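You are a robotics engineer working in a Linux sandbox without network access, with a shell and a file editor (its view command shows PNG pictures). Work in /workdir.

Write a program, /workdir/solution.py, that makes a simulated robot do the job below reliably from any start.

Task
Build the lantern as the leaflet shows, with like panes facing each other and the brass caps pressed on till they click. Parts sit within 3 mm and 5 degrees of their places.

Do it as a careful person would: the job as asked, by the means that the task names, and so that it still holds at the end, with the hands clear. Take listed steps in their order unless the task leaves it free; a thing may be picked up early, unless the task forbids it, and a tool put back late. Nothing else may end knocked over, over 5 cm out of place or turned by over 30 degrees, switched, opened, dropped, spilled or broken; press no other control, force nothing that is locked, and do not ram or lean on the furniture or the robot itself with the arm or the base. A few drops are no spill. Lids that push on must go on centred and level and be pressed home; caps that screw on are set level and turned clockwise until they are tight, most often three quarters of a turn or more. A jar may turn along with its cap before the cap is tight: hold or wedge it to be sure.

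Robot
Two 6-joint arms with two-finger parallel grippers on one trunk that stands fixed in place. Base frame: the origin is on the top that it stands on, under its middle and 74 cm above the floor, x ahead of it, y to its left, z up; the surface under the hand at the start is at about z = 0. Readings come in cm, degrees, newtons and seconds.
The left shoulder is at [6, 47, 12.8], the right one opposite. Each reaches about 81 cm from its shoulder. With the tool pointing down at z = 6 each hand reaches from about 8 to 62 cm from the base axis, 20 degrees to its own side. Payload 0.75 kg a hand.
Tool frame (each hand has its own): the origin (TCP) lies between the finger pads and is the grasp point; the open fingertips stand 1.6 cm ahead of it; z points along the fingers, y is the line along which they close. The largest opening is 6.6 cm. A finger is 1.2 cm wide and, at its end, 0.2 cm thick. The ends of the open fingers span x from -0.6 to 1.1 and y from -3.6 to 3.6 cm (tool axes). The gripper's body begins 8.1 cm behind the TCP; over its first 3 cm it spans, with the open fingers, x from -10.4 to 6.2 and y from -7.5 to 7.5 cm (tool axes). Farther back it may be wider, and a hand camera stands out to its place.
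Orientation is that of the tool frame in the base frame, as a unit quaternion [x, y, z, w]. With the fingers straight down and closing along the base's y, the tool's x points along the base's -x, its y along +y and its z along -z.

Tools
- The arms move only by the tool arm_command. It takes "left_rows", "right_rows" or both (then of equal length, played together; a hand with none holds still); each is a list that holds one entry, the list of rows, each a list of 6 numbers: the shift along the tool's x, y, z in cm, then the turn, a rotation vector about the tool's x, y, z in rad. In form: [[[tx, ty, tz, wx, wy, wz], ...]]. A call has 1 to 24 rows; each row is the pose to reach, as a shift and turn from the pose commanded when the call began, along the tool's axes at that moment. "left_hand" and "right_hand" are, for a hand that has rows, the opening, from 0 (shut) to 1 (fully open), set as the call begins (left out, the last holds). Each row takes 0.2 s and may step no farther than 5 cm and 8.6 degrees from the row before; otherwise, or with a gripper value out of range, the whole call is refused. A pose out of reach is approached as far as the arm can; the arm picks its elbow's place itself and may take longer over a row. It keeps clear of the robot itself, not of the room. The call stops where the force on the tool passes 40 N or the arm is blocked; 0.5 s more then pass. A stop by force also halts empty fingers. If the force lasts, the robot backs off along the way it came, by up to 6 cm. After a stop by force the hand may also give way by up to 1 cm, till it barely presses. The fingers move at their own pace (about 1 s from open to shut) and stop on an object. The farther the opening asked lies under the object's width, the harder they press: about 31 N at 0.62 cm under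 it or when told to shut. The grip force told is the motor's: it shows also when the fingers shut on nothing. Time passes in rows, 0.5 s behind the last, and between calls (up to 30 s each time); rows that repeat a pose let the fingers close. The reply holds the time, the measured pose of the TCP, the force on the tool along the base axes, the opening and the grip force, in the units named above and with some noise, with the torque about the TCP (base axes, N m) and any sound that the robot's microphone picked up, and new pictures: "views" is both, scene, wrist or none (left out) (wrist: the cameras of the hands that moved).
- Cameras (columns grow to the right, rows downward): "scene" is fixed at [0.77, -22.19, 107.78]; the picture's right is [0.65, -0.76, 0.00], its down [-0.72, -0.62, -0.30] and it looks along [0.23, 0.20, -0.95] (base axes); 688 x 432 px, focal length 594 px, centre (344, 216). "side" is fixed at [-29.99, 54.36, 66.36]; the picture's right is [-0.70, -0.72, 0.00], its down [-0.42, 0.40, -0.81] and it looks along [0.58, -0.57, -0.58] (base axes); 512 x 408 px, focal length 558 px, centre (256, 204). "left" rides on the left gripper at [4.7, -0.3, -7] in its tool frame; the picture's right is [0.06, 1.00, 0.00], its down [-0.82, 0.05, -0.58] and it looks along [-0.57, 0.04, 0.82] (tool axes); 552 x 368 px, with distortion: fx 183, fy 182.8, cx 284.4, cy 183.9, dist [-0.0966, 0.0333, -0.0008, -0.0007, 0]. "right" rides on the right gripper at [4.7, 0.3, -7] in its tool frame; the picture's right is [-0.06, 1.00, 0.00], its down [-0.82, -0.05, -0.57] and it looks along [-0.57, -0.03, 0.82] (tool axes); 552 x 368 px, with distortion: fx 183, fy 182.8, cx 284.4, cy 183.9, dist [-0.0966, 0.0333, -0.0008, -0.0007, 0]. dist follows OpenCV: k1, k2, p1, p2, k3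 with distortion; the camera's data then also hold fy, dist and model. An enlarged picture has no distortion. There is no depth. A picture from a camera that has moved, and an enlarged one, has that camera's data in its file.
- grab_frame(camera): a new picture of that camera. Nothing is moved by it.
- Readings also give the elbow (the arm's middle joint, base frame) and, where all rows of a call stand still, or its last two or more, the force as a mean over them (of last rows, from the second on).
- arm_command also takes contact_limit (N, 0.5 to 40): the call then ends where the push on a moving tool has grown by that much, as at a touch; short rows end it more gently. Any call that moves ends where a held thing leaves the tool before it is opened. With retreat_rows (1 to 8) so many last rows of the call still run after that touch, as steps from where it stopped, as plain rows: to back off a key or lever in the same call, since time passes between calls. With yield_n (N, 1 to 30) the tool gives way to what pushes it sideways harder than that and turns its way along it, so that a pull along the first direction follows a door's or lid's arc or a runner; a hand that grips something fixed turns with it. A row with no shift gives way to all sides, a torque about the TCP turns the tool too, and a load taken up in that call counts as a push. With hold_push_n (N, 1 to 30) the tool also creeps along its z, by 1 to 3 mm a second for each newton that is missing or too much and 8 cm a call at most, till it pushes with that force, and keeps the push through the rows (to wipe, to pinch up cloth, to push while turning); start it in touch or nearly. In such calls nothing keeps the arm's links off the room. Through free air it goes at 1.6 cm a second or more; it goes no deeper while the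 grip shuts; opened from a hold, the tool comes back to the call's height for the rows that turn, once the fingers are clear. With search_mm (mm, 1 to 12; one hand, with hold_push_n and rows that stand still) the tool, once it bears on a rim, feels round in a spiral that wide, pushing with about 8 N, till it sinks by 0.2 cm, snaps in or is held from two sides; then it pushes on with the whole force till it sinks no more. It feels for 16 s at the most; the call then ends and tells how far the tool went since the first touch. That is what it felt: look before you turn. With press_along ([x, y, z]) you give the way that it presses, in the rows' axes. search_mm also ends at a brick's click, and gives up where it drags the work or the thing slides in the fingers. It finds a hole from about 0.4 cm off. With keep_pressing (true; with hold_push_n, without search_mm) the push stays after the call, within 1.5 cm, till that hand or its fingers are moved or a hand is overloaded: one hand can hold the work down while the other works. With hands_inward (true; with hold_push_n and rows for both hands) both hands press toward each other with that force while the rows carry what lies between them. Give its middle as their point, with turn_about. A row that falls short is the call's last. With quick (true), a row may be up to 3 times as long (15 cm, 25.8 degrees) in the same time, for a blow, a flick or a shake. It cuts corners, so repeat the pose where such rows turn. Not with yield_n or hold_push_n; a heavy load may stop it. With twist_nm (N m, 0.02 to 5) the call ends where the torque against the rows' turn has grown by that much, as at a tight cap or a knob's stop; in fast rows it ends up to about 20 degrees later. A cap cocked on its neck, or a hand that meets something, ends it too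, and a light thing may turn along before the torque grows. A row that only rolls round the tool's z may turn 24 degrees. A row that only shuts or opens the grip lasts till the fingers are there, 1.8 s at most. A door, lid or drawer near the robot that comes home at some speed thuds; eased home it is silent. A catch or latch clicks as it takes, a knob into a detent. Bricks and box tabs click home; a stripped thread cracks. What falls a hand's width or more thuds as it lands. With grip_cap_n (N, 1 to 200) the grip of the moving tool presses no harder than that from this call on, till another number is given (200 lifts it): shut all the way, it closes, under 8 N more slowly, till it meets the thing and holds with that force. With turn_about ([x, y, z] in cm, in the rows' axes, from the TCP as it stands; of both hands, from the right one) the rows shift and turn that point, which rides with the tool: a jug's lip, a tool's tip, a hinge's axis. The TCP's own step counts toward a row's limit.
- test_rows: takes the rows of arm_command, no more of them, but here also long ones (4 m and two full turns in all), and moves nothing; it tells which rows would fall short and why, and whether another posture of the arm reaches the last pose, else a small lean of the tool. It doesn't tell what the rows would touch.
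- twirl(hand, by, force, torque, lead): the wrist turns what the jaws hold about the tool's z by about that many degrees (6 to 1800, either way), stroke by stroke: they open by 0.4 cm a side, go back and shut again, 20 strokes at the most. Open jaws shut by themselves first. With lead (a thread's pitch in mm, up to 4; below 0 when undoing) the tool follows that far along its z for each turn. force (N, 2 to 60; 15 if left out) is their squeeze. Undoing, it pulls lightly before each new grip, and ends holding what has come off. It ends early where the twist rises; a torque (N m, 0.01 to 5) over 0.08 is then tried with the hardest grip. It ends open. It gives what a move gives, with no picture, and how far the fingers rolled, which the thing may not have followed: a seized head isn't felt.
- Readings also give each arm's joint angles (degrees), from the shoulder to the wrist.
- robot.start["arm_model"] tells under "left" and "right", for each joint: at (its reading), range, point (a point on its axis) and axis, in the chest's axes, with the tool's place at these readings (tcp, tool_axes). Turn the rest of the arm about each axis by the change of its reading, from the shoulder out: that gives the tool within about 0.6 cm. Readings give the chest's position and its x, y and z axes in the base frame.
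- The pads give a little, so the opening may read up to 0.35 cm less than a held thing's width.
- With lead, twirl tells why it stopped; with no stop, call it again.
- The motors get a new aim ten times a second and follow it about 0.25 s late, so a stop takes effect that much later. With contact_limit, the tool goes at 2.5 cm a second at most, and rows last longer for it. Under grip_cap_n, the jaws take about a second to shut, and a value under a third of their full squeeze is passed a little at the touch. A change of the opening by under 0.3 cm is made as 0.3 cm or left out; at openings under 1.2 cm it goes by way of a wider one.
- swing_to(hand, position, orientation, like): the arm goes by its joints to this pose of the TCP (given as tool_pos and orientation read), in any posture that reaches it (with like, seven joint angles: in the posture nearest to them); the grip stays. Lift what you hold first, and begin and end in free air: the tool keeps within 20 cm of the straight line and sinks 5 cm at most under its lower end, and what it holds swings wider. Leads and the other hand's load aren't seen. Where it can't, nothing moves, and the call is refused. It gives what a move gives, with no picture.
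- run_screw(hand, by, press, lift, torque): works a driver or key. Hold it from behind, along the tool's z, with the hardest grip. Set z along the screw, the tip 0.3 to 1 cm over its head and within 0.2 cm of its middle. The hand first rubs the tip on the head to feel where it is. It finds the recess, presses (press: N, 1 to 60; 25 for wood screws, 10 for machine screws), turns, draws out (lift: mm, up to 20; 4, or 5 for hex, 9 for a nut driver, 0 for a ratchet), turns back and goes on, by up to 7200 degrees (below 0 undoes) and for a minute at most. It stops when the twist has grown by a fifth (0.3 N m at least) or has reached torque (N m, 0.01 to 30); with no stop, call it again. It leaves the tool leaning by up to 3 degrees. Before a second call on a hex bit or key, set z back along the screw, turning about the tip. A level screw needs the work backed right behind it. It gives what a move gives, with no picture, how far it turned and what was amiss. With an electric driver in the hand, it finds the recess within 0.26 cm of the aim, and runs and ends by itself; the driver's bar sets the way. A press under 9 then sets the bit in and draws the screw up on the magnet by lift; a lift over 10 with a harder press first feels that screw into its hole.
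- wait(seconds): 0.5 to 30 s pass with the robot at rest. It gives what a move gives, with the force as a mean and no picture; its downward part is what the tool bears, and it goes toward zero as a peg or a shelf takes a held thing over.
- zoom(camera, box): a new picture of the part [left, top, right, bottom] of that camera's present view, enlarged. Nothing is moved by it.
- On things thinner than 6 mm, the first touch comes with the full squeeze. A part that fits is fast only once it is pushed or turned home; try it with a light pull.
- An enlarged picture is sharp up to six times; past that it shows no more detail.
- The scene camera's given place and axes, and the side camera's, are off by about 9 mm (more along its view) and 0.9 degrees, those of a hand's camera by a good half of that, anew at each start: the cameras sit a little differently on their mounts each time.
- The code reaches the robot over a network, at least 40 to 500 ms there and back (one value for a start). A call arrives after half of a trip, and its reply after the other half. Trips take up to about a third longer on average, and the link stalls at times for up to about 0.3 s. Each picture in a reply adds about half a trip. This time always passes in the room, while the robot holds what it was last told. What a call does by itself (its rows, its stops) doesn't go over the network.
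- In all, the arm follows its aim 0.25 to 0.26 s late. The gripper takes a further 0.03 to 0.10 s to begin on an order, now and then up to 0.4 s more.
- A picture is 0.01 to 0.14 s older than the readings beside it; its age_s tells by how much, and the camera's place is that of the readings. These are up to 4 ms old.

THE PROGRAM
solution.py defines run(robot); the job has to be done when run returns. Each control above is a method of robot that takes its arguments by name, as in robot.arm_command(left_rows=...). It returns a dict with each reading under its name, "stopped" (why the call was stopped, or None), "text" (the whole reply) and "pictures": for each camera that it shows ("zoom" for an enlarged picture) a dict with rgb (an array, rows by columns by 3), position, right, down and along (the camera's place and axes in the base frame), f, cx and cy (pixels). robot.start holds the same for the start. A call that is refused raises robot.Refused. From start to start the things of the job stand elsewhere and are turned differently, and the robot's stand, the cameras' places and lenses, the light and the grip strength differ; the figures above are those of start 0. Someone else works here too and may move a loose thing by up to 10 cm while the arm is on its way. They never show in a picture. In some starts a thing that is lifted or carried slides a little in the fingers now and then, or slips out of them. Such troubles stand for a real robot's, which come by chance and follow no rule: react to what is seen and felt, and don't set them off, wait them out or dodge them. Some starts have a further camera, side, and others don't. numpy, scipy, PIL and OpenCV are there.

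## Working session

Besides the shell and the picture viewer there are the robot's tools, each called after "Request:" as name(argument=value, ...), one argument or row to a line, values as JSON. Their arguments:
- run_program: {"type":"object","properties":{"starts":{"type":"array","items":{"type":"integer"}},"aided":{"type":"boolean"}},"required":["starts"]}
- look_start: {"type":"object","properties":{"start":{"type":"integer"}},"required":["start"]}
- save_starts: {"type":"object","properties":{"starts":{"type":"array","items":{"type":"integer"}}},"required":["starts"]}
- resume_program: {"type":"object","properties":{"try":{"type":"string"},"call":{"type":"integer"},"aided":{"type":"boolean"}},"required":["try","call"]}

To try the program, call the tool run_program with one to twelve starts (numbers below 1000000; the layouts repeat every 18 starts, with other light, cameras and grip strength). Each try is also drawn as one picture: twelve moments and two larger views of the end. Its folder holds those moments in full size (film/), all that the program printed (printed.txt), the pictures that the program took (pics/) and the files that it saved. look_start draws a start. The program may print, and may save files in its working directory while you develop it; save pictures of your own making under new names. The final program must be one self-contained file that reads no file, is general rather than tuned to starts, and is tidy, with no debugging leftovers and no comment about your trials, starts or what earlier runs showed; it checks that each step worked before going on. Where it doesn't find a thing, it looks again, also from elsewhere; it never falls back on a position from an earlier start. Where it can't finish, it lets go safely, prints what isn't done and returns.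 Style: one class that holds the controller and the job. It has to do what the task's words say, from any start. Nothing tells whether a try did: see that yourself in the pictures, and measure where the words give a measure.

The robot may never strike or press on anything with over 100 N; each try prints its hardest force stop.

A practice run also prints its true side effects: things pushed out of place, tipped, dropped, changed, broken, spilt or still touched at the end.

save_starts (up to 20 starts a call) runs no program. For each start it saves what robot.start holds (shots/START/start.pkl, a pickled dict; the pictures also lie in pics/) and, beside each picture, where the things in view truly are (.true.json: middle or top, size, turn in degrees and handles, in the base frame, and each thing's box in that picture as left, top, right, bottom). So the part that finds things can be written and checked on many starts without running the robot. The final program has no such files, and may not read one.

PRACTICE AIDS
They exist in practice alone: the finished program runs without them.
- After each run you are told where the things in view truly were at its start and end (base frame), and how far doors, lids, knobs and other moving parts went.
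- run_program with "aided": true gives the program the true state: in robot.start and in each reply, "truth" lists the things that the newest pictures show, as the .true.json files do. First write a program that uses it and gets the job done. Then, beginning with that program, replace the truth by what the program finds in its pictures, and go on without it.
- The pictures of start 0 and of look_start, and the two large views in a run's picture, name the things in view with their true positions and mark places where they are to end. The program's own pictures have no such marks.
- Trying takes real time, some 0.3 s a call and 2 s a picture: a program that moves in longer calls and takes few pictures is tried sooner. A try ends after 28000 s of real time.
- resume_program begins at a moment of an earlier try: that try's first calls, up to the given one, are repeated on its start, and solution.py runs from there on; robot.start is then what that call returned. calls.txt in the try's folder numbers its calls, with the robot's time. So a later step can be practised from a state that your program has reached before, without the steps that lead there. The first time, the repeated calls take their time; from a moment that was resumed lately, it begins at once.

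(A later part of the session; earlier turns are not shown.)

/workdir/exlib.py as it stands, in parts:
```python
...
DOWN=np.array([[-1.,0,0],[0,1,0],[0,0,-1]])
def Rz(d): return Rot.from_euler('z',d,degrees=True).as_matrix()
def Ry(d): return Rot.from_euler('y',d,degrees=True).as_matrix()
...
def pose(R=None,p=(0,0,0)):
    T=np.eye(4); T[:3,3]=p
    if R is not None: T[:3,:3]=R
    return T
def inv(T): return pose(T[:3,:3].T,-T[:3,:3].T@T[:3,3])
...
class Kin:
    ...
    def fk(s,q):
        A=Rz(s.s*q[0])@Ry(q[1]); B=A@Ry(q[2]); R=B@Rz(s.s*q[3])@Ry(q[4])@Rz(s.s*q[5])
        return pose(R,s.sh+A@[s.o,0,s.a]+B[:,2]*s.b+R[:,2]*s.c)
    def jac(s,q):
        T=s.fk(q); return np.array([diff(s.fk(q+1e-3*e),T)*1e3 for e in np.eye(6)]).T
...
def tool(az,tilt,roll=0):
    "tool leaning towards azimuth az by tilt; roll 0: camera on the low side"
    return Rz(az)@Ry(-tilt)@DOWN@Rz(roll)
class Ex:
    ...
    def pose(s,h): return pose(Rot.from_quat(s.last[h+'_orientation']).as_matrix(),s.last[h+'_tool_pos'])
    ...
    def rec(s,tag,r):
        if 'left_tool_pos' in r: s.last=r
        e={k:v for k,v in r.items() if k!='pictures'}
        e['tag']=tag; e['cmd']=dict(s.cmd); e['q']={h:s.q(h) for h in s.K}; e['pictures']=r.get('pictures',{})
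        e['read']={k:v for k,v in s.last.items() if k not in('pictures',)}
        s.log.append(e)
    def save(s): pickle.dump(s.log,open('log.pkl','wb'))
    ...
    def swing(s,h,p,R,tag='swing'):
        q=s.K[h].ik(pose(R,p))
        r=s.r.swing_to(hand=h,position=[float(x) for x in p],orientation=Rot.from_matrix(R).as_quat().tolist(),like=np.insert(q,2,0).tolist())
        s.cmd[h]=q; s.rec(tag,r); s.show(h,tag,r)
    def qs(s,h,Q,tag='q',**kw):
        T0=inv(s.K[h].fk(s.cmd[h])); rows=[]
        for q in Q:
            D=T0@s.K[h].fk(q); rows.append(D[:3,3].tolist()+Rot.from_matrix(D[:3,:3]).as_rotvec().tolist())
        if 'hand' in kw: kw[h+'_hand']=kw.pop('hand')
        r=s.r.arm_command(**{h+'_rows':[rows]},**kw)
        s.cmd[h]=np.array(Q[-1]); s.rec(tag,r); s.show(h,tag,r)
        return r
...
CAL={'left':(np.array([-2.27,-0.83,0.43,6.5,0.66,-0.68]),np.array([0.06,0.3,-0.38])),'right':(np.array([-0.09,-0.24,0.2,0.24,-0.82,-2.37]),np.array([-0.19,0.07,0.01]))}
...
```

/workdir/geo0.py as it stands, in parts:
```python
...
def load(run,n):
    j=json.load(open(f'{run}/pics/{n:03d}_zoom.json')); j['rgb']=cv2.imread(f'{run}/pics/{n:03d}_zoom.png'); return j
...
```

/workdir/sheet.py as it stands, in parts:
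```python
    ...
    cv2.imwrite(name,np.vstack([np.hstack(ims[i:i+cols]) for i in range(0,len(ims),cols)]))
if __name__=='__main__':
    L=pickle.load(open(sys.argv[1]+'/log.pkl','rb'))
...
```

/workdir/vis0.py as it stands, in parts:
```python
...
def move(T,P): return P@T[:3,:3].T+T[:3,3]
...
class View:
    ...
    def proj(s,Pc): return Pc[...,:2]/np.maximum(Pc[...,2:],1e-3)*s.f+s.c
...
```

View /workdir/v/s0.png

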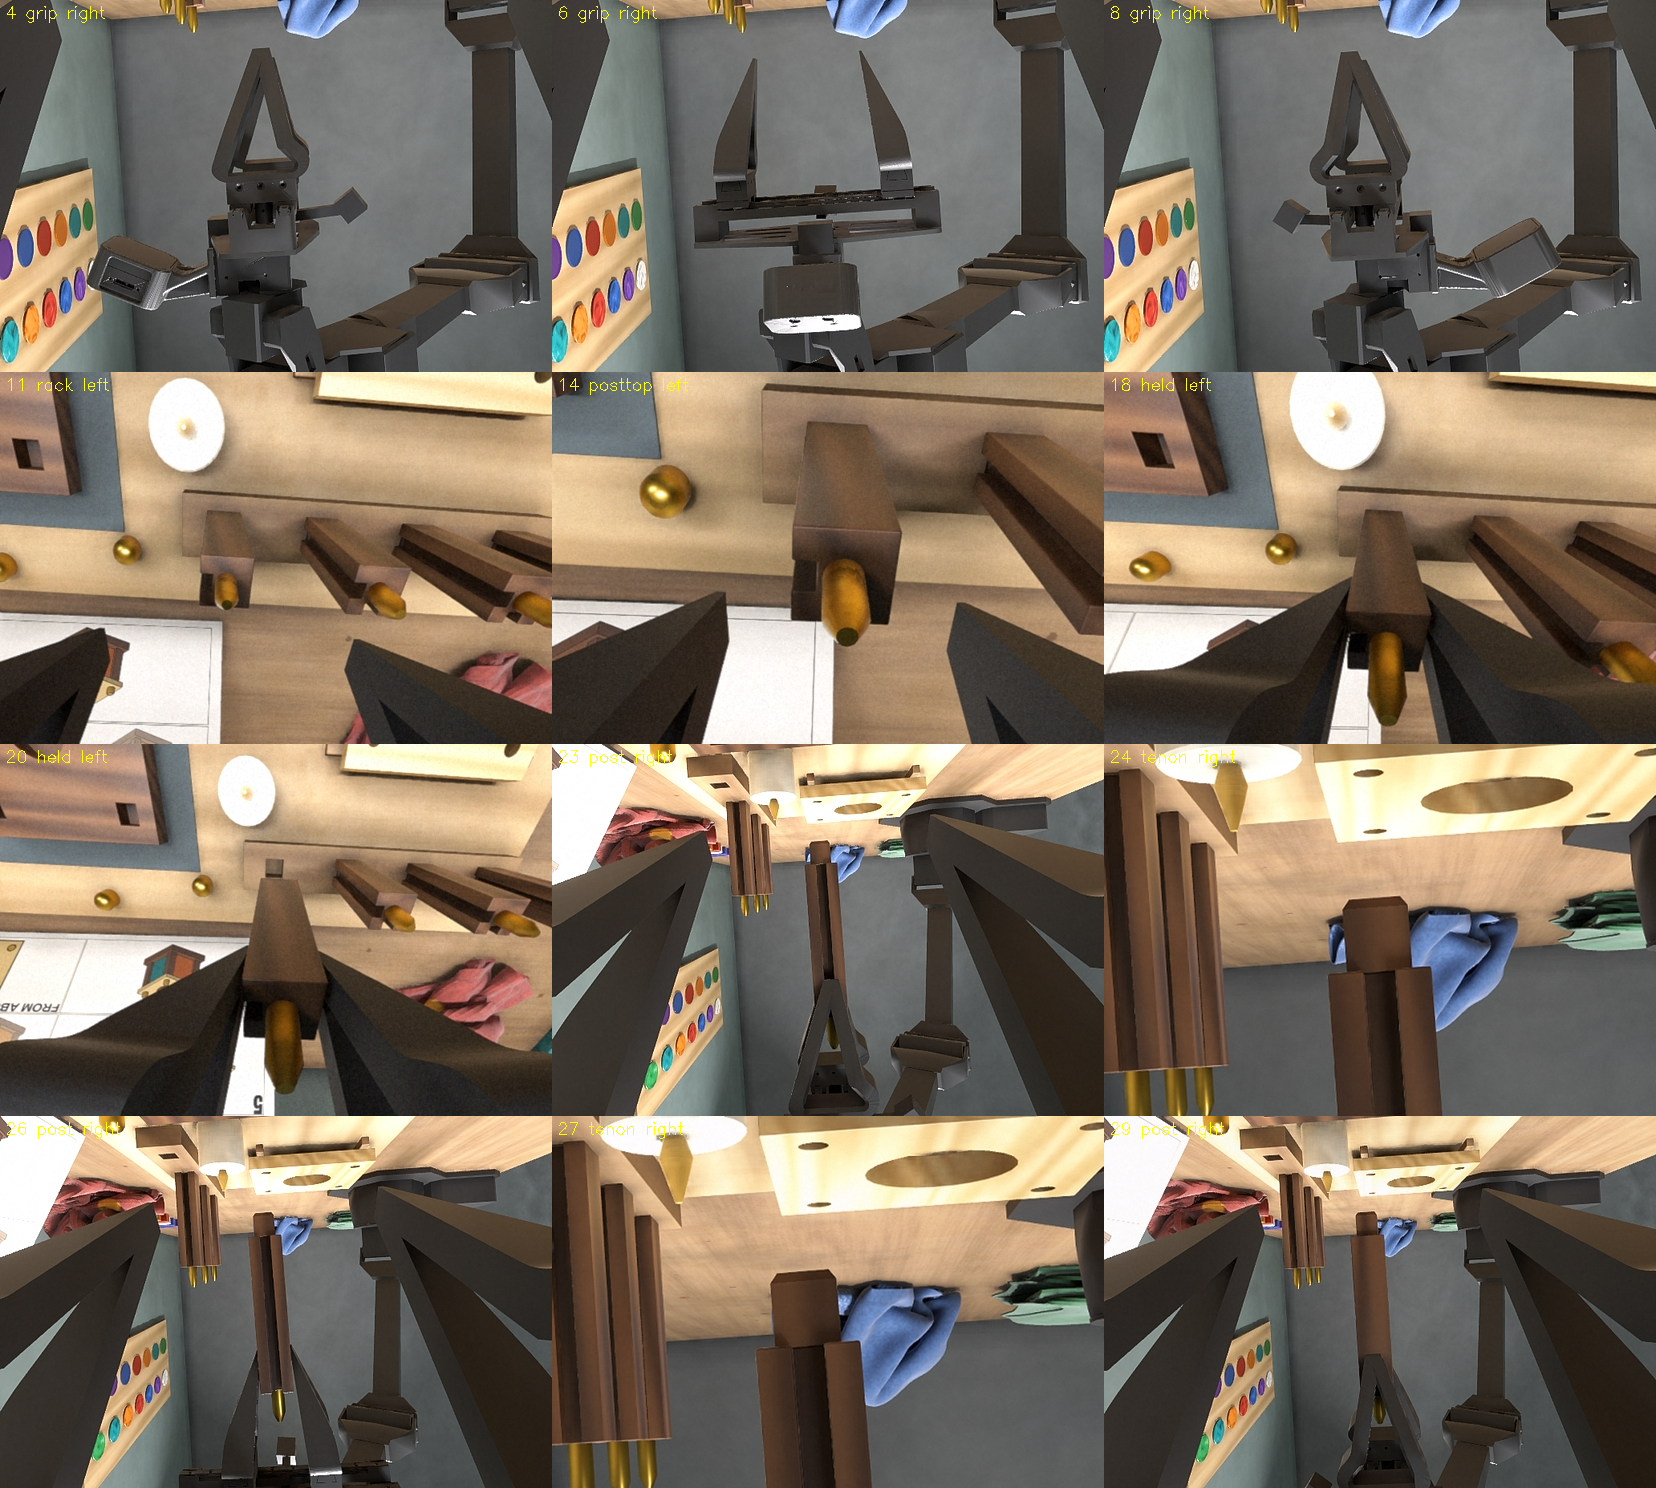

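View /workdir/v/s1.png

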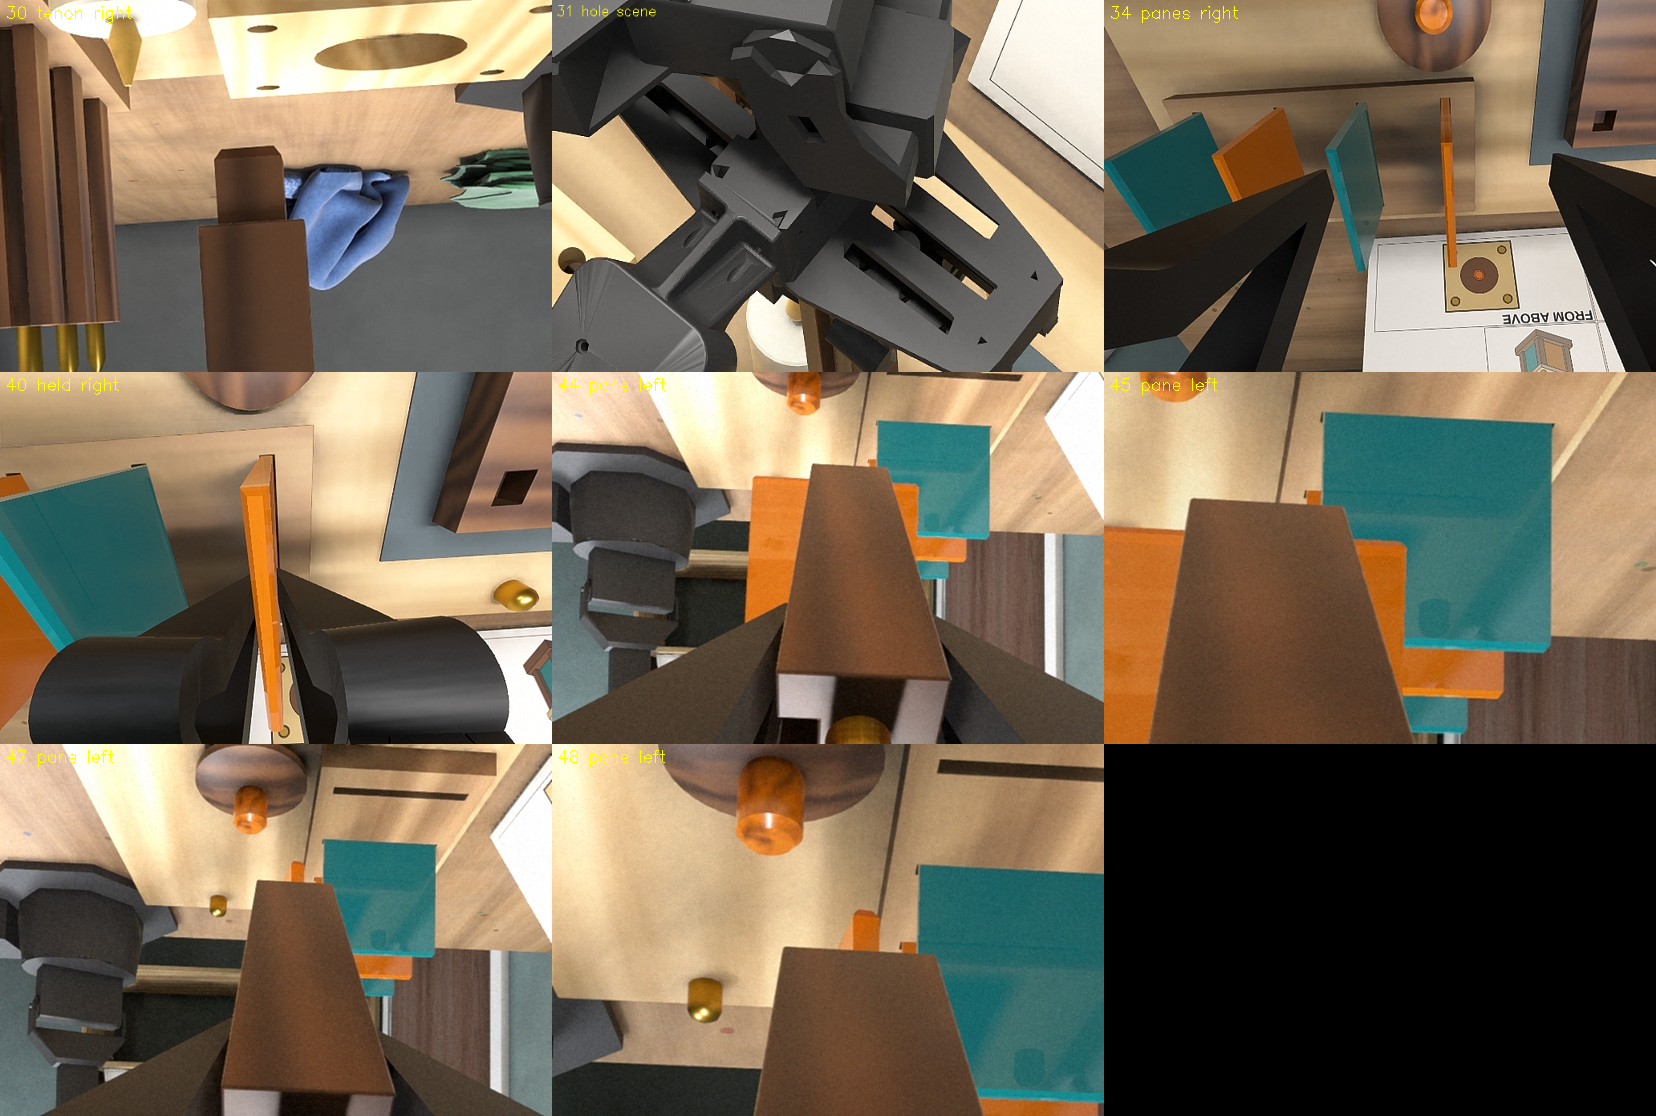

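```bash
cd /workdir; cat > meas.py <<'E'
from exlib import *
import vis0
MOUNT={'left':([-0.33,-0.61,0.14],[-0.16,0.32,0.3]),'right':([-0.06,0.06,-0.69],[-0.32,0.63,0.28])}
def ttool(e,h):
    T=Kin(h).fk(e['q'][h]+CAL[h][0]); T[:3,3]+=CAL[h][1]; return T
def tcam(e):
    h=e['cam']; v=vis0.View(e['pictures']['zoom']); K=Kin(h)
    T=ttool(e,h)@inv(K.fk(e['q'][h]))@v.T@pose(Rot.from_rotvec(MOUNT[h][1],degrees=True).as_matrix(),MOUNT[h][0])
    return v,T
def hit(v,T,uv,F,ax,val):
    "ray of pixel in frame F, cut with plane axis=val"
    G=inv(F)@T; d=G[:3,:3]@np.r_[(np.array(uv)-v.c)/v.f,1]; o=G[:3,3]
    return o+d*(val-o[ax])/d[ax]
if __name__=='__main__':
    L=pickle.load(open('runs/007_start0/log.pkl','rb'))
    def ortho(i,ax,val,name,rng,sc=40):
        e=L[i]; v,T=tcam(e); F=ttool(e,'left')
        a=np.arange(rng[0],rng[1],1/sc); z=np.arange(rng[2],rng[3],1/sc)
        A,Z=np.meshgrid(a,z); P=np.zeros(A.shape+(3,)); P[...,ax]=val; P[...,1-ax]=A; P[...,2]=Z
        uv=v.proj(vis0.move(inv(T)@F,P)).astype(np.float32)-.5
        im=cv2.remap(v.rgb[:,:,::-1],uv[...,0],uv[...,1],cv2.INTER_CUBIC)
        im=(255*(im/255.)**.7).astype(np.uint8)
        for k in range(int(np.ceil(rng[0])),int(rng[1])+1):
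            x=int((k-rng[0])*sc); im[::4,min(x,im.shape[1]-1)]=(0,255,0); cv2.putText(im,str(k),(x+2,12),0,.4,(0,255,255))
        for k in range(int(np.ceil(rng[2])),int(rng[3])+1):
            y=int((k-rng[2])*sc); im[min(y,im.shape[0]-1),::4]=(0,255,0); cv2.putText(im,str(k),(2,y-2),0,.4,(0,255,255))
        return im
    cv2.imwrite('v/a.png',np.hstack([ortho(4,1,0,'',(-13,8,-18,3)),ortho(6,0,0,'',(-9,9,-18,3))]))
    e=L[30]; v,T=tcam(e); F=ttool(e,'left')
    for n,uv,val in [('shoulder',(199,225),1.1),('shoulder',(304,221),1.1),('tenon',(218,222),.72),('tenon',(285,219),.72),('ch',(215,158),.72),('ch',(283,155),.72),('tip',(222,149),.55),('tip',(274,146),.55)]:
        print(n,hit(v,T,uv,F,1,val))
    e=L[27]; v,T=tcam(e); F=ttool(e,'left')
    for n,uv in [('l',(756-552,1349-1116)),('g',(796-552,1346-1116)),('g',(829-552,1344-1116)),('r',(861-552,1342-1116))]:
        print(n,hit(v,T,uv,F,0,-1.1))
E
python3 meas.py
```

```text
shoulder [1.36 1.1  9.2 ]
shoulder [-0.8   1.1   9.13]
tenon [1.   0.72 9.26]
tenon [-0.41  0.72  9.23]
ch [ 0.97  0.72 10.61]
ch [-0.45  0.72 10.57]
tip [ 0.83  0.55 10.81]
tip [-0.27  0.55 10.79]
l [-1.1   1.27  9.16]
g [-1.1   0.43  9.16]
g [-1.1  -0.25  9.16]
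r [-1.1  -0.91  9.16]
```

View /workdir/v/a.png

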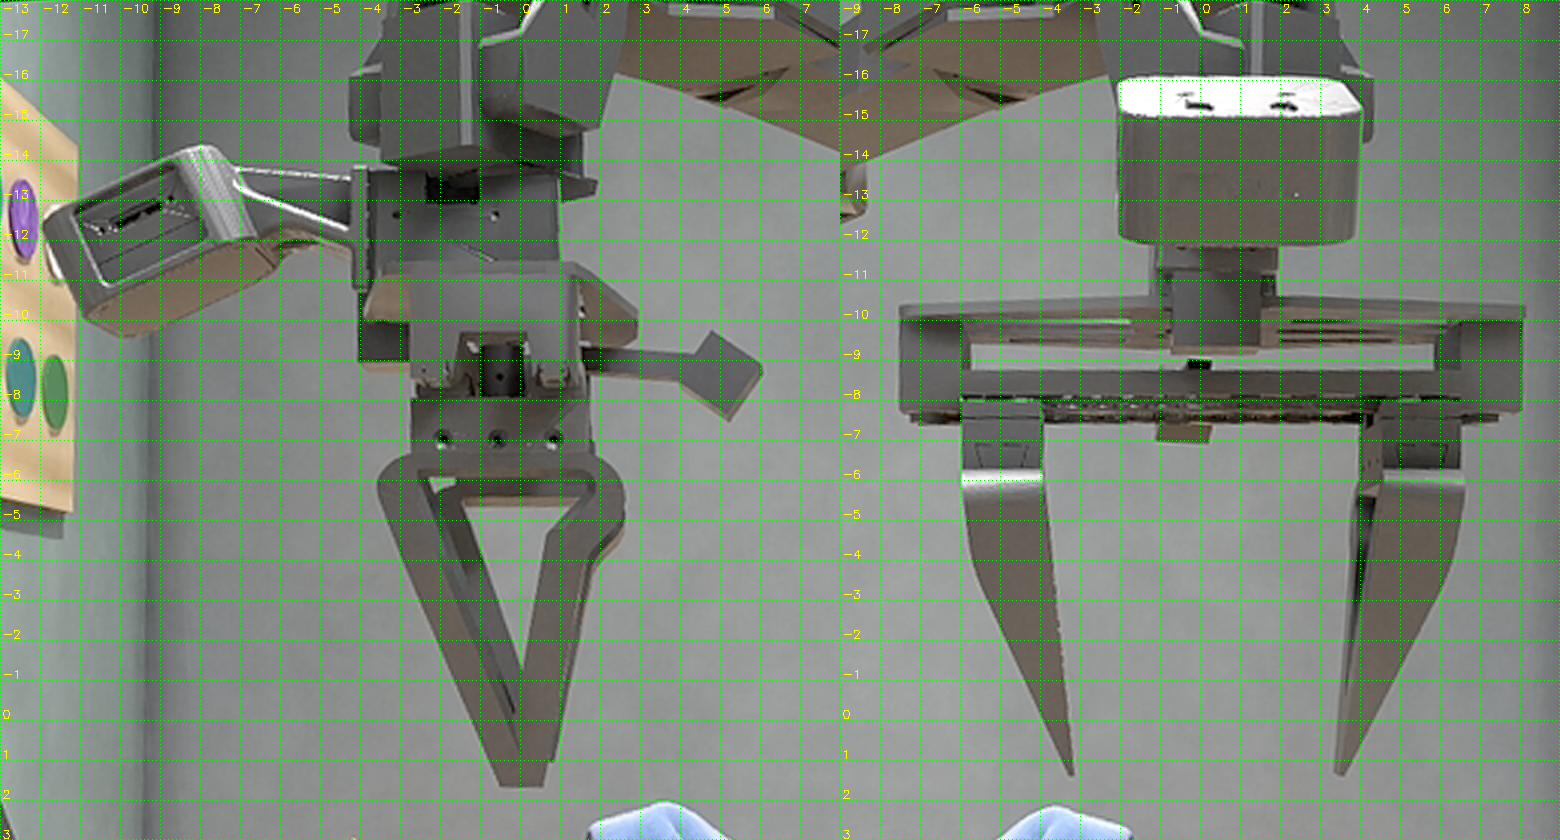

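```bash
cd /workdir; cat > ex4.py <<'E'
def run(robot):
    e=Ex(robot)
    e.show=lambda *a:None
    rng=np.random.default_rng(int(abs(robot.start['left_tool_pos'][1])*100))
    t0=time.time()
    try:
        for h,sg in(('left',1),('right',-1)):
            p=e.pose(h)[:3,3]; e.swing(h,[26,sg*36,28],DOWN)
        for h,sg in(('left',1),('right',-1)):
            for p,R in (([24,sg*26,24],DOWN),([24,sg*4,21],DOWN),([26,-sg*8,23],tool(-90*sg,45))):
                e.swing(h,p,R)
                q0=e.cmd[h].copy()
                for k in range(16):
                    q=q0+rng.uniform(-1,1,6)*[.8,2.2,1.5,1,1,1]
                    if k%2: e.qs(h,[q],tag='plain')
                    else: e.qs(h,[q+[0,0,0,0,0,1],q],tag='wig')
            e.swing(h,[26,sg*36,28],DOWN)
    finally: e.save()
    print(t0,time.time())
E
cat exlib.py ex4.py > solution.py
```

```text
(no output)
```

Request:
run_program(
  starts=[0,1,20],
)

```text
start 0: the program ran to its end; ended at 129 s after 106 calls; force stops 0; side effects: none; picture: runs/008_start0/film.png
truly, at the start (base frame, cm): battery candle middle [31.7, 11.2, 4.4], turned 170.0 degrees; grooved post middle [37.0, 33.0, 8.8], turned -90.0 degrees; grooved post middle [37.0, 26.5, 8.8], turned -90.0 degrees; grooved post middle [37.0, 20.0, 8.8], turned -90.0 degrees; grooved post middle [37.0, 13.5, 8.8], turned -90.0 degrees; orange resin pane middle [36.0, -19.5, 6.6], turned 0.0 degrees; teal resin pane middle [36.0, -25.7, 6.6], turned 0.0 degrees; orange resin pane middle [36.0, -31.9, 6.6], turned 0.0 degrees; teal resin pane middle [36.0, -38.1, 6.6], turned 0.0 degrees; lantern top frame middle [23.0, 25.0, 3.0], turned -90.0 degrees; lantern lid middle [26.1, -19.9, 3.5], turned -175.0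 degrees; brass cap middle [22.2, -40.4, 2.4], turned -150.0 degrees; brass cap middle [41.3, -44.7, 1.0], turned 62.0 degrees; brass cap middle [39.1, 6.7, 2.4], turned 16.0 degrees; brass cap middle [40.9, -2.8, 2.4], turned 50.0 degrees; lantern base middle [28.5, -3.0, 2.9], turned -90.0 degrees
truly, at the end (base frame, cm): battery candle middle [31.7, 11.2, 4.4], turned 170.0 degrees; grooved post middle [37.0, 33.0, 8.8], turned -90.0 degrees; grooved post middle [37.0, 26.5, 8.8], turned -90.0 degrees; grooved post middle [37.0, 20.0, 8.8], turned -90.0 degrees; grooved post middle [37.0, 13.5, 8.8], turned -90.0 degrees; orange resin pane middle [36.0, -19.5, 6.6], turned 0.0 degrees; teal resin pane middle [36.0, -25.7, 6.6], turned 0.0 degrees; orange resin pane middle [36.0, -31.9, 6.6], turned 0.0 degrees; teal resin pane middle [36.0, -38.1, 6.6], turned 0.0 degrees; lantern top frame middle [23.0, 25.0, 3.0], turned -90.0 degrees; lantern lid middle [26.1, -19.9, 3.5], turned -175.0 degrees; brass cap middle [22.2, -40.4, 2.4], turned -150.0 degrees; brass cap middle [41.3, -44.7, 1.0], turned 62.0 degrees; brass cap middle [39.1, 6.7, 2.4], turned 16.0 degrees; brass cap middle [40.9, -2.8, 2.4], turned 50.0 degrees; red t-shirt middle [56.7, 37.7, 3.1], its own corners (two of the hem, then the upper outer ends) [[64.5, 38.4, 0.1], [57.3, 37.4, 0.1], [51.6, 47.8, 0.1], [62.1, 30.2, 0.1]], the middle of its top edge [48.3, 40.1, 0.5], 20% lying open
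1798098139.6607935 1798098206.507456

start 1: the program crashed; ended at 129 s after 99 calls; force stops 0; side effects: none; picture: runs/008_start1/film.png
truly, at the start (base frame, cm): battery candle middle [9.3, -13.3, 3.0], turned -14.0 degrees; grooved post middle [37.0, 33.0, 8.8], turned -90.0 degrees; grooved post middle [37.0, 26.5, 8.8], turned -90.0 degrees; grooved post middle [37.0, 20.0, 8.8], turned -90.0 degrees; grooved post middle [37.0, 13.5, 8.8], turned -90.0 degrees; orange resin pane middle [36.0, -19.5, 6.6], turned 0.0 degrees; teal resin pane middle [36.0, -25.7, 6.6], turned 0.0 degrees; orange resin pane middle [36.0, -31.9, 6.6], turned 0.0 degrees; teal resin pane middle [36.0, -38.1, 6.6], turned 0.0 degrees; lantern top frame middle [23.0, 25.0, 3.0], turned -90.0 degrees; lantern lid middle [23.7, -19.0, 3.5], turned 32.0 degrees; brass cap middle [37.4, -45.2, 1.0], turned -5.0 degrees; brass cap middle [14.3, -4.9, 2.4], turned -22.0 degrees; brass cap middle [28.4, 7.9, 2.4], turned 81.0 degrees; brass cap middle [15.6, -27.4, 2.4], turned 86.0 degrees; lantern base middle [28.5, -3.0, 2.9], turned -90.0 degrees
truly, at the end (base frame, cm): battery candle middle [9.3, -13.3, 3.0], turned -14.0 degrees; grooved post middle [37.0, 33.0, 8.8], turned -90.0 degrees; grooved post middle [37.0, 26.5, 8.8], turned -90.0 degrees; grooved post middle [37.0, 20.0, 8.8], turned -90.0 degrees; grooved post middle [37.0, 13.5, 8.8], turned -90.0 degrees; orange resin pane middle [36.0, -19.5, 6.6], turned 0.0 degrees; teal resin pane middle [36.0, -25.7, 6.6], turned 0.0 degrees; orange resin pane middle [36.0, -31.9, 6.6], turned 0.0 degrees; teal resin pane middle [36.0, -38.1, 6.6], turned 0.0 degrees; lantern top frame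 middle [23.0, 25.0, 3.0], turned -90.0 degrees; lantern lid middle [23.7, -19.0, 3.5], turned 32.0 degrees; brass cap middle [37.4, -45.2, 1.0], turned -5.0 degrees; brass cap middle [14.3, -4.9, 2.4], turned -22.0 degrees; brass cap middle [28.4, 7.9, 2.4], turned 81.0 degrees; brass cap middle [15.6, -27.4, 2.4], turned 86.0 degrees; lantern base middle [28.5, -3.0, 2.9], turned -90.0 degrees
Traceback (most recent call last):
  File "solution.py", line 126, in run
    if k%2: e.qs(h,[q],tag='plain')
            ~~~~^^^^^^^^^^^^^^^^^^^
  File "solution.py", line 70, in qs
    r=s.r.arm_command(**{h+'_rows':[rows]},**kw)
Refused: row 1 steps farther than a row can; nothing moved

start 20: the program ran to its end; ended at 113 s after 106 calls; force stops 0; side effects: none; picture: runs/008_start20/film.png
truly, at the start (base frame, cm): battery candle middle [25.6, -19.0, 4.5], turned 174.0 degrees; grooved post middle [42.0, 28.0, 8.8], turned -90.0 degrees; grooved post middle [42.0, 21.5, 8.8], turned -90.0 degrees; grooved post middle [42.0, 15.0, 8.8], turned -90.0 degrees; grooved post middle [42.0, 8.5, 8.8], turned -90.0 degrees; orange resin pane middle [41.0, -24.5, 6.6], turned 0.0 degrees; teal resin pane middle [41.0, -30.7, 6.6], turned 0.0 degrees; orange resin pane middle [41.0, -36.9, 6.6], turned 0.0 degrees; teal resin pane middle [41.0, -43.1, 6.6], turned 0.0 degrees; lantern top frame middle [28.0, 20.0, 3.0], turned -90.0 degrees; lantern lid middle [20.3, -38.4, 3.5], turned 41.0 degrees; brass cap middle [14.7, -1.4, 1.0], turned 13.0 degrees; brass cap middle [30.1, -34.3, 2.4], turned 71.0 degrees; brass cap middle [50.9, -35.5, 1.0], turned -23.0 degrees; brass cap middle [43.7, -18.6, 2.4], turned 43.0 degrees; lantern base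 middle [33.5, -8.0, 2.9], turned -90.0 degrees
truly, at the end (base frame, cm): battery candle middle [25.6, -19.0, 4.5], turned 174.0 degrees; grooved post middle [42.0, 28.0, 8.8], turned -90.0 degrees; grooved post middle [42.0, 21.5, 8.8], turned -90.0 degrees; grooved post middle [42.0, 15.0, 8.8], turned -90.0 degrees; grooved post middle [42.0, 8.5, 8.8], turned -90.0 degrees; orange resin pane middle [41.0, -24.5, 6.6], turned 0.0 degrees; teal resin pane middle [41.0, -30.7, 6.6], turned 0.0 degrees; orange resin pane middle [41.0, -36.9, 6.6], turned 0.0 degrees; teal resin pane middle [41.0, -43.1, 6.6], turned 0.0 degrees; lantern top frame middle [28.0, 20.0, 3.0], turned -90.0 degrees; lantern lid middle [20.3, -38.4, 3.5], turned 41.0 degrees; brass cap middle [14.7, -1.4, 1.0], turned 13.0 degrees; brass cap middle [30.1, -34.3, 2.4], turned 71.0 degrees; brass cap middle [50.9, -35.5, 1.0], turned -23.0 degrees; brass cap middle [43.7, -18.6, 2.4], turned 43.0 degrees; lantern base middle [33.5, -8.0, 2.9], turned -90.0 degrees
1798098139.695615 1798098199.6237738
```

```bash
cd /workdir; ls runs; cat > fr.py <<'E'
from exlib import *
import glob
import matplotlib; matplotlib.use('Agg'); import matplotlib.pyplot as plt
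E
python3 -c "import matplotlib; print(matplotlib.__version__)"
```

```text
002_start3
003_start0
004_start0
005_start0
006_start0
007_start0
008_start0
008_start1
008_start20Traceback (most recent call last):
  File "<string>", line 1, in <module>
    import matplotlib; print(matplotlib.__version__)
    ^^^^^^^^^^^^^^^^^
ModuleNotFoundError: No module named 'matplotlib'
```

```bash
cd /workdir; cat > fr.py <<'E'
from exlib import *
import glob
from scipy.optimize import least_squares
def grav(K,q):
    A=Rz(K.s*q[0])@Ry(q[1]); B=A@Ry(q[2]); T=K.fk(q); u=Rz(K.s*q[0])[:,0]
    a=(A@[K.o,0,K.a])@u; b=B[:,2]@u*K.b; c=T[:3,2]@u*K.c
    return a,b,c
for run in sorted(glob.glob('runs/008*')):
    L=pickle.load(open(run+'/log.pkl','rb'))
    for h in('left','right'):
        K=Kin(h); rows=[]; TQ=[]; grp=0
        for a,b in zip(L,L[1:]):
            if b['tag']=='swing': grp+=1
            if b['tag'] in('plain','wig') and not np.allclose(a['cmd'][h],b['cmd'][h]):
                q=b['q'][h]
                rows.append((b['tag'],grp,q-a['q'][h],b['cmd'][h]-q,q))
                J=K.jac(q); J=np.vstack([J[:3]*.01*57.3,J[3:]])
                TQ.append(J.T@np.r_[b[h+'_wrist_force'],b[h+'_torque']])
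        print(run,h)
        lag=np.array([r[3] for r in rows]); TQ=np.array(TQ); d=np.array([r[2] for r in rows]); G=np.array([r[1] for r in rows]); W=np.array([r[0]=='wig' for r in rows])
        print('  kp Nm/deg',np.array([np.polyfit(lag[:,j],-TQ[:,j],1) for j in range(6)]).T.round(2).tolist())
        for j in range(6):
            s=''
            for sg in(1,-1):
                for w in (False,True):
                    res=[]
                    for g in set(G):
                        m=(G==g)&(d[:,j]*sg>.2)&(W==w)
                        if m.sum()>1: res+=list((lag[m,j]-lag[m,j].mean())*np.sqrt(m.sum()/(m.sum()-1)))
                    s+=' sd%s%.2f'%('W' if w else 'p',np.std(res) if res else 0)
                s+=str(np.array([lag[(G==g)&(d[:,j]*sg>.2),j].mean() for g in sorted(set(G))]))+' |'
            print('  j',j+1,s)
        print('  grav',[np.round(grav(K,[r[4] for r in rows if r[1]==g][0])).tolist() for g in sorted(set(G))])
E
python3 fr.py 2>/dev/null
```

```text
runs/008_start0 left
  kp Nm/deg [[0.97, 0.91, 3.69, 0.13, 0.3, 0.07], [-0.03, 0.57, 1.58, -0.01, 0.16, -0.0]]
  j 1  sdp0.24 sdW0.09[0.16 0.17 0.09] | sdp0.17 sdW0.16[-0.1  -0.14  0.04] |
  j 2  sdp0.28 sdW0.09[ 0.03 -0.25 -0.07] | sdp0.12 sdW0.10[-1.44 -2.16 -2.41] |
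  j 3  sdp0.26 sdW0.30[ 0.24 -0.13 -0.19] | sdp0.33 sdW0.10[-0.63 -0.84 -1.43] |
  j 4  sdp0.21 sdW0.08[0.21 0.08 0.31] | sdp0.08 sdW0.19[-0.14 -0.07  0.03] |
  j 5  sdp0.29 sdW0.18[0.09 0.17 0.23] | sdp0.38 sdW0.30[-0.13 -0.12 -0.18] |
  j 6  sdp0.17 sdW0.16[-0.09 -0.14 -0.08] | sdp0.28 sdW0.40[-0.11 -0.07  0.09] |
  grav [[-2.0, 30.0, 0.0], [17.0, 30.0, -1.0], [16.0, 30.0, 12.0]]
runs/008_start0 right
  kp Nm/deg [[1.19, 0.91, 2.8, 0.27, 1.49, 0.07], [-0.09, 0.61, 0.87, -0.05, 0.04, 0.0]]
  j 1  sdp0.26 sdW0.19[0.11 0.18 0.13] | sdp0.17 sdW0.15[-0.16 -0.09 -0.21] |
  j 2  sdp0.25 sdW0.18[ 0.1  -0.32 -0.27] | sdp0.15 sdW0.24[-1.46 -2.38 -2.56] |
  j 3  sdp0.77 sdW0.41[ 0.01 -0.24 -0.05] | sdp0.43 sdW0.53[-0.64 -0.82 -0.71] |
  j 4  sdp0.16 sdW0.14[0.1  0.1  0.34] | sdp0.26 sdW0.16[-0.16 -0.17  0.23] |
  j 5  sdp0.21 sdW0.12[ 0.09  0.01 -0.01] | sdp0.21 sdW0.26[-0.29 -0.06 -0.29] |
  j 6  sdp0.28 sdW0.24[-0.17 -0.13 -0.13] | sdp0.16 sdW0.29[-0.16 -0.06 -0.28] |
  grav [[-2.0, 30.0, 0.0], [17.0, 30.0, -0.0], [17.0, 30.0, 12.0]]
runs/008_start1 left
  kp Nm/deg [[0.04, 0.37, 4.46, 0.29, 1.21, 0.09], [0.06, -0.14, 1.83, 0.03, 0.04, 0.0]]
  j 1  sdp0.05 sdW0.05[0.11 0.1  0.21] | sdp0.11 sdW0.13[ 0.02 -0.01 -0.01] |
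  j 2  sdp0.06 sdW0.21[-0.03 -0.19 -0.37] | sdp0.19 sdW0.07[-1.4  -2.32 -2.5 ] |
  j 3  sdp0.30 sdW0.38[ 0.18 -0.14 -0.02] | sdp0.25 sdW0.24[-0.8  -0.91 -0.72] |
  j 4  sdp0.16 sdW0.09[0.08 0.13 0.19] | sdp0.07 sdW0.19[-0.23 -0.17  0.01] |
  j 5  sdp0.15 sdW0.29[ 0.22  0.13 -0.19] | sdp0.35 sdW0.13[-0.07  0.12 -0.11] |
  j 6  sdp0.08 sdW0.15[ 0.05 -0.21  0.08] | sdp0.14 sdW0.09[-0.06 -0.2  -0.03] |
  grav [[-2.0, 30.0, 0.0], [17.0, 30.0, -0.0], [17.0, 30.0, 12.0]]
runs/008_start1 right
  kp Nm/deg [[1.24, 0.94, 3.26, 0.13, 0.67, 0.03], [-0.02, 0.58, 1.41, 0.0, 0.14, -0.0]]
  j 1  sdp0.11 sdW0.12[0.21 0.2  0.22] | sdp0.00 sdW0.13[-0.13 -0.18 -0.21] |
  j 2  sdp0.07 sdW0.19[-0.03 -0.22 -0.33] | sdp0.07 sdW0.06[-1.45 -1.91 -2.41] |
  j 3  sdp0.14 sdW0.55[-0.07 -0.39  0.11] | sdp0.31 sdW0.23[-0.97 -0.87 -0.55] |
  j 4  sdp0.12 sdW0.12[0.11 0.03 0.35] | sdp0.12 sdW0.17[-0.13 -0.14  0.07] |
  j 5  sdp0.28 sdW0.25[ 0.22  0.28 -0.25] | sdp0.19 sdW0.09[-0.13  0.28 -0.56] |
  j 6  sdp0.25 sdW0.08[ 0.04 -0.14 -0.17] | sdp0.21 sdW0.16[ 0.01 -0.2  -0.11] |
  grav [[-2.0, 30.0, -0.0], [17.0, 30.0, 0.0], [16.0, 30.0, 13.0]]
runs/008_start20 left
  kp Nm/deg [[0.68, 0.68, 4.73, 0.38, 1.04, 0.06], [0.03, 0.31, 1.46, -0.01, 0.36, -0.01]]
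  j 1  sdp0.07 sdW0.09[0.26 0.15 0.22] | sdp0.15 sdW0.11[-0.04 -0.16 -0.11] |
  j 2  sdp0.11 sdW0.12[ 0.08 -0.26 -0.31] | sdp0.06 sdW0.13[-1.47 -2.44 -2.6 ] |
  j 3  sdp0.27 sdW0.24[ 0.16 -0.02 -0.05] | sdp0.14 sdW0.18[-0.7  -0.55 -0.39] |
  j 4  sdp0.03 sdW0.15[0.06 0.02 0.23] | sdp0.09 sdW0.15[-0.15 -0.07  0.06] |
  j 5  sdp0.30 sdW0.18[ 0.13  0.05 -0.31] | sdp0.22 sdW0.24[-0.36 -0.18 -0.28] |
  j 6  sdp0.20 sdW0.15[ 0.03  0.01 -0.12] | sdp0.20 sdW0.20[-0.05 -0.17 -0.37] |
  grav [[-2.0, 30.0, -0.0], [17.0, 30.0, -0.0], [16.0, 30.0, 12.0]]
runs/008_start20 right
  kp Nm/deg [[0.26, 0.86, 3.2, 0.41, 0.97, 0.02], [-0.05, 0.44, 0.75, -0.02, -0.16, -0.02]]
  j 1  sdp0.10 sdW0.05[-0.    0.21  0.08] | sdp0.11 sdW0.07[-0.1  -0.11 -0.09] |
  j 2  sdp0.08 sdW0.14[ 0.17 -0.24 -0.19] | sdp0.24 sdW0.00[-1.62 -2.68 -2.58] |
  j 3  sdp0.24 sdW0.30[ 0.26 -0.05 -0.13] | sdp0.41 sdW0.13[-0.78 -0.56 -0.94] |
  j 4  sdp0.09 sdW0.13[0.07 0.04 0.26] | sdp0.15 sdW0.11[-0.08 -0.18 -0.04] |
  j 5  sdp0.21 sdW0.35[ 0.18  0.14 -0.07] | sdp0.09 sdW0.28[-0.24 -0.3  -0.04] |
  j 6  sdp0.10 sdW0.10[-0.12 -0.03 -0.08] | sdp0.25 sdW0.08[-0.12 -0.04 -0.12] |
  grav [[-2.0, 30.0, -1.0], [17.0, 30.0, -0.0], [17.0, 30.0, 12.0]]
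```

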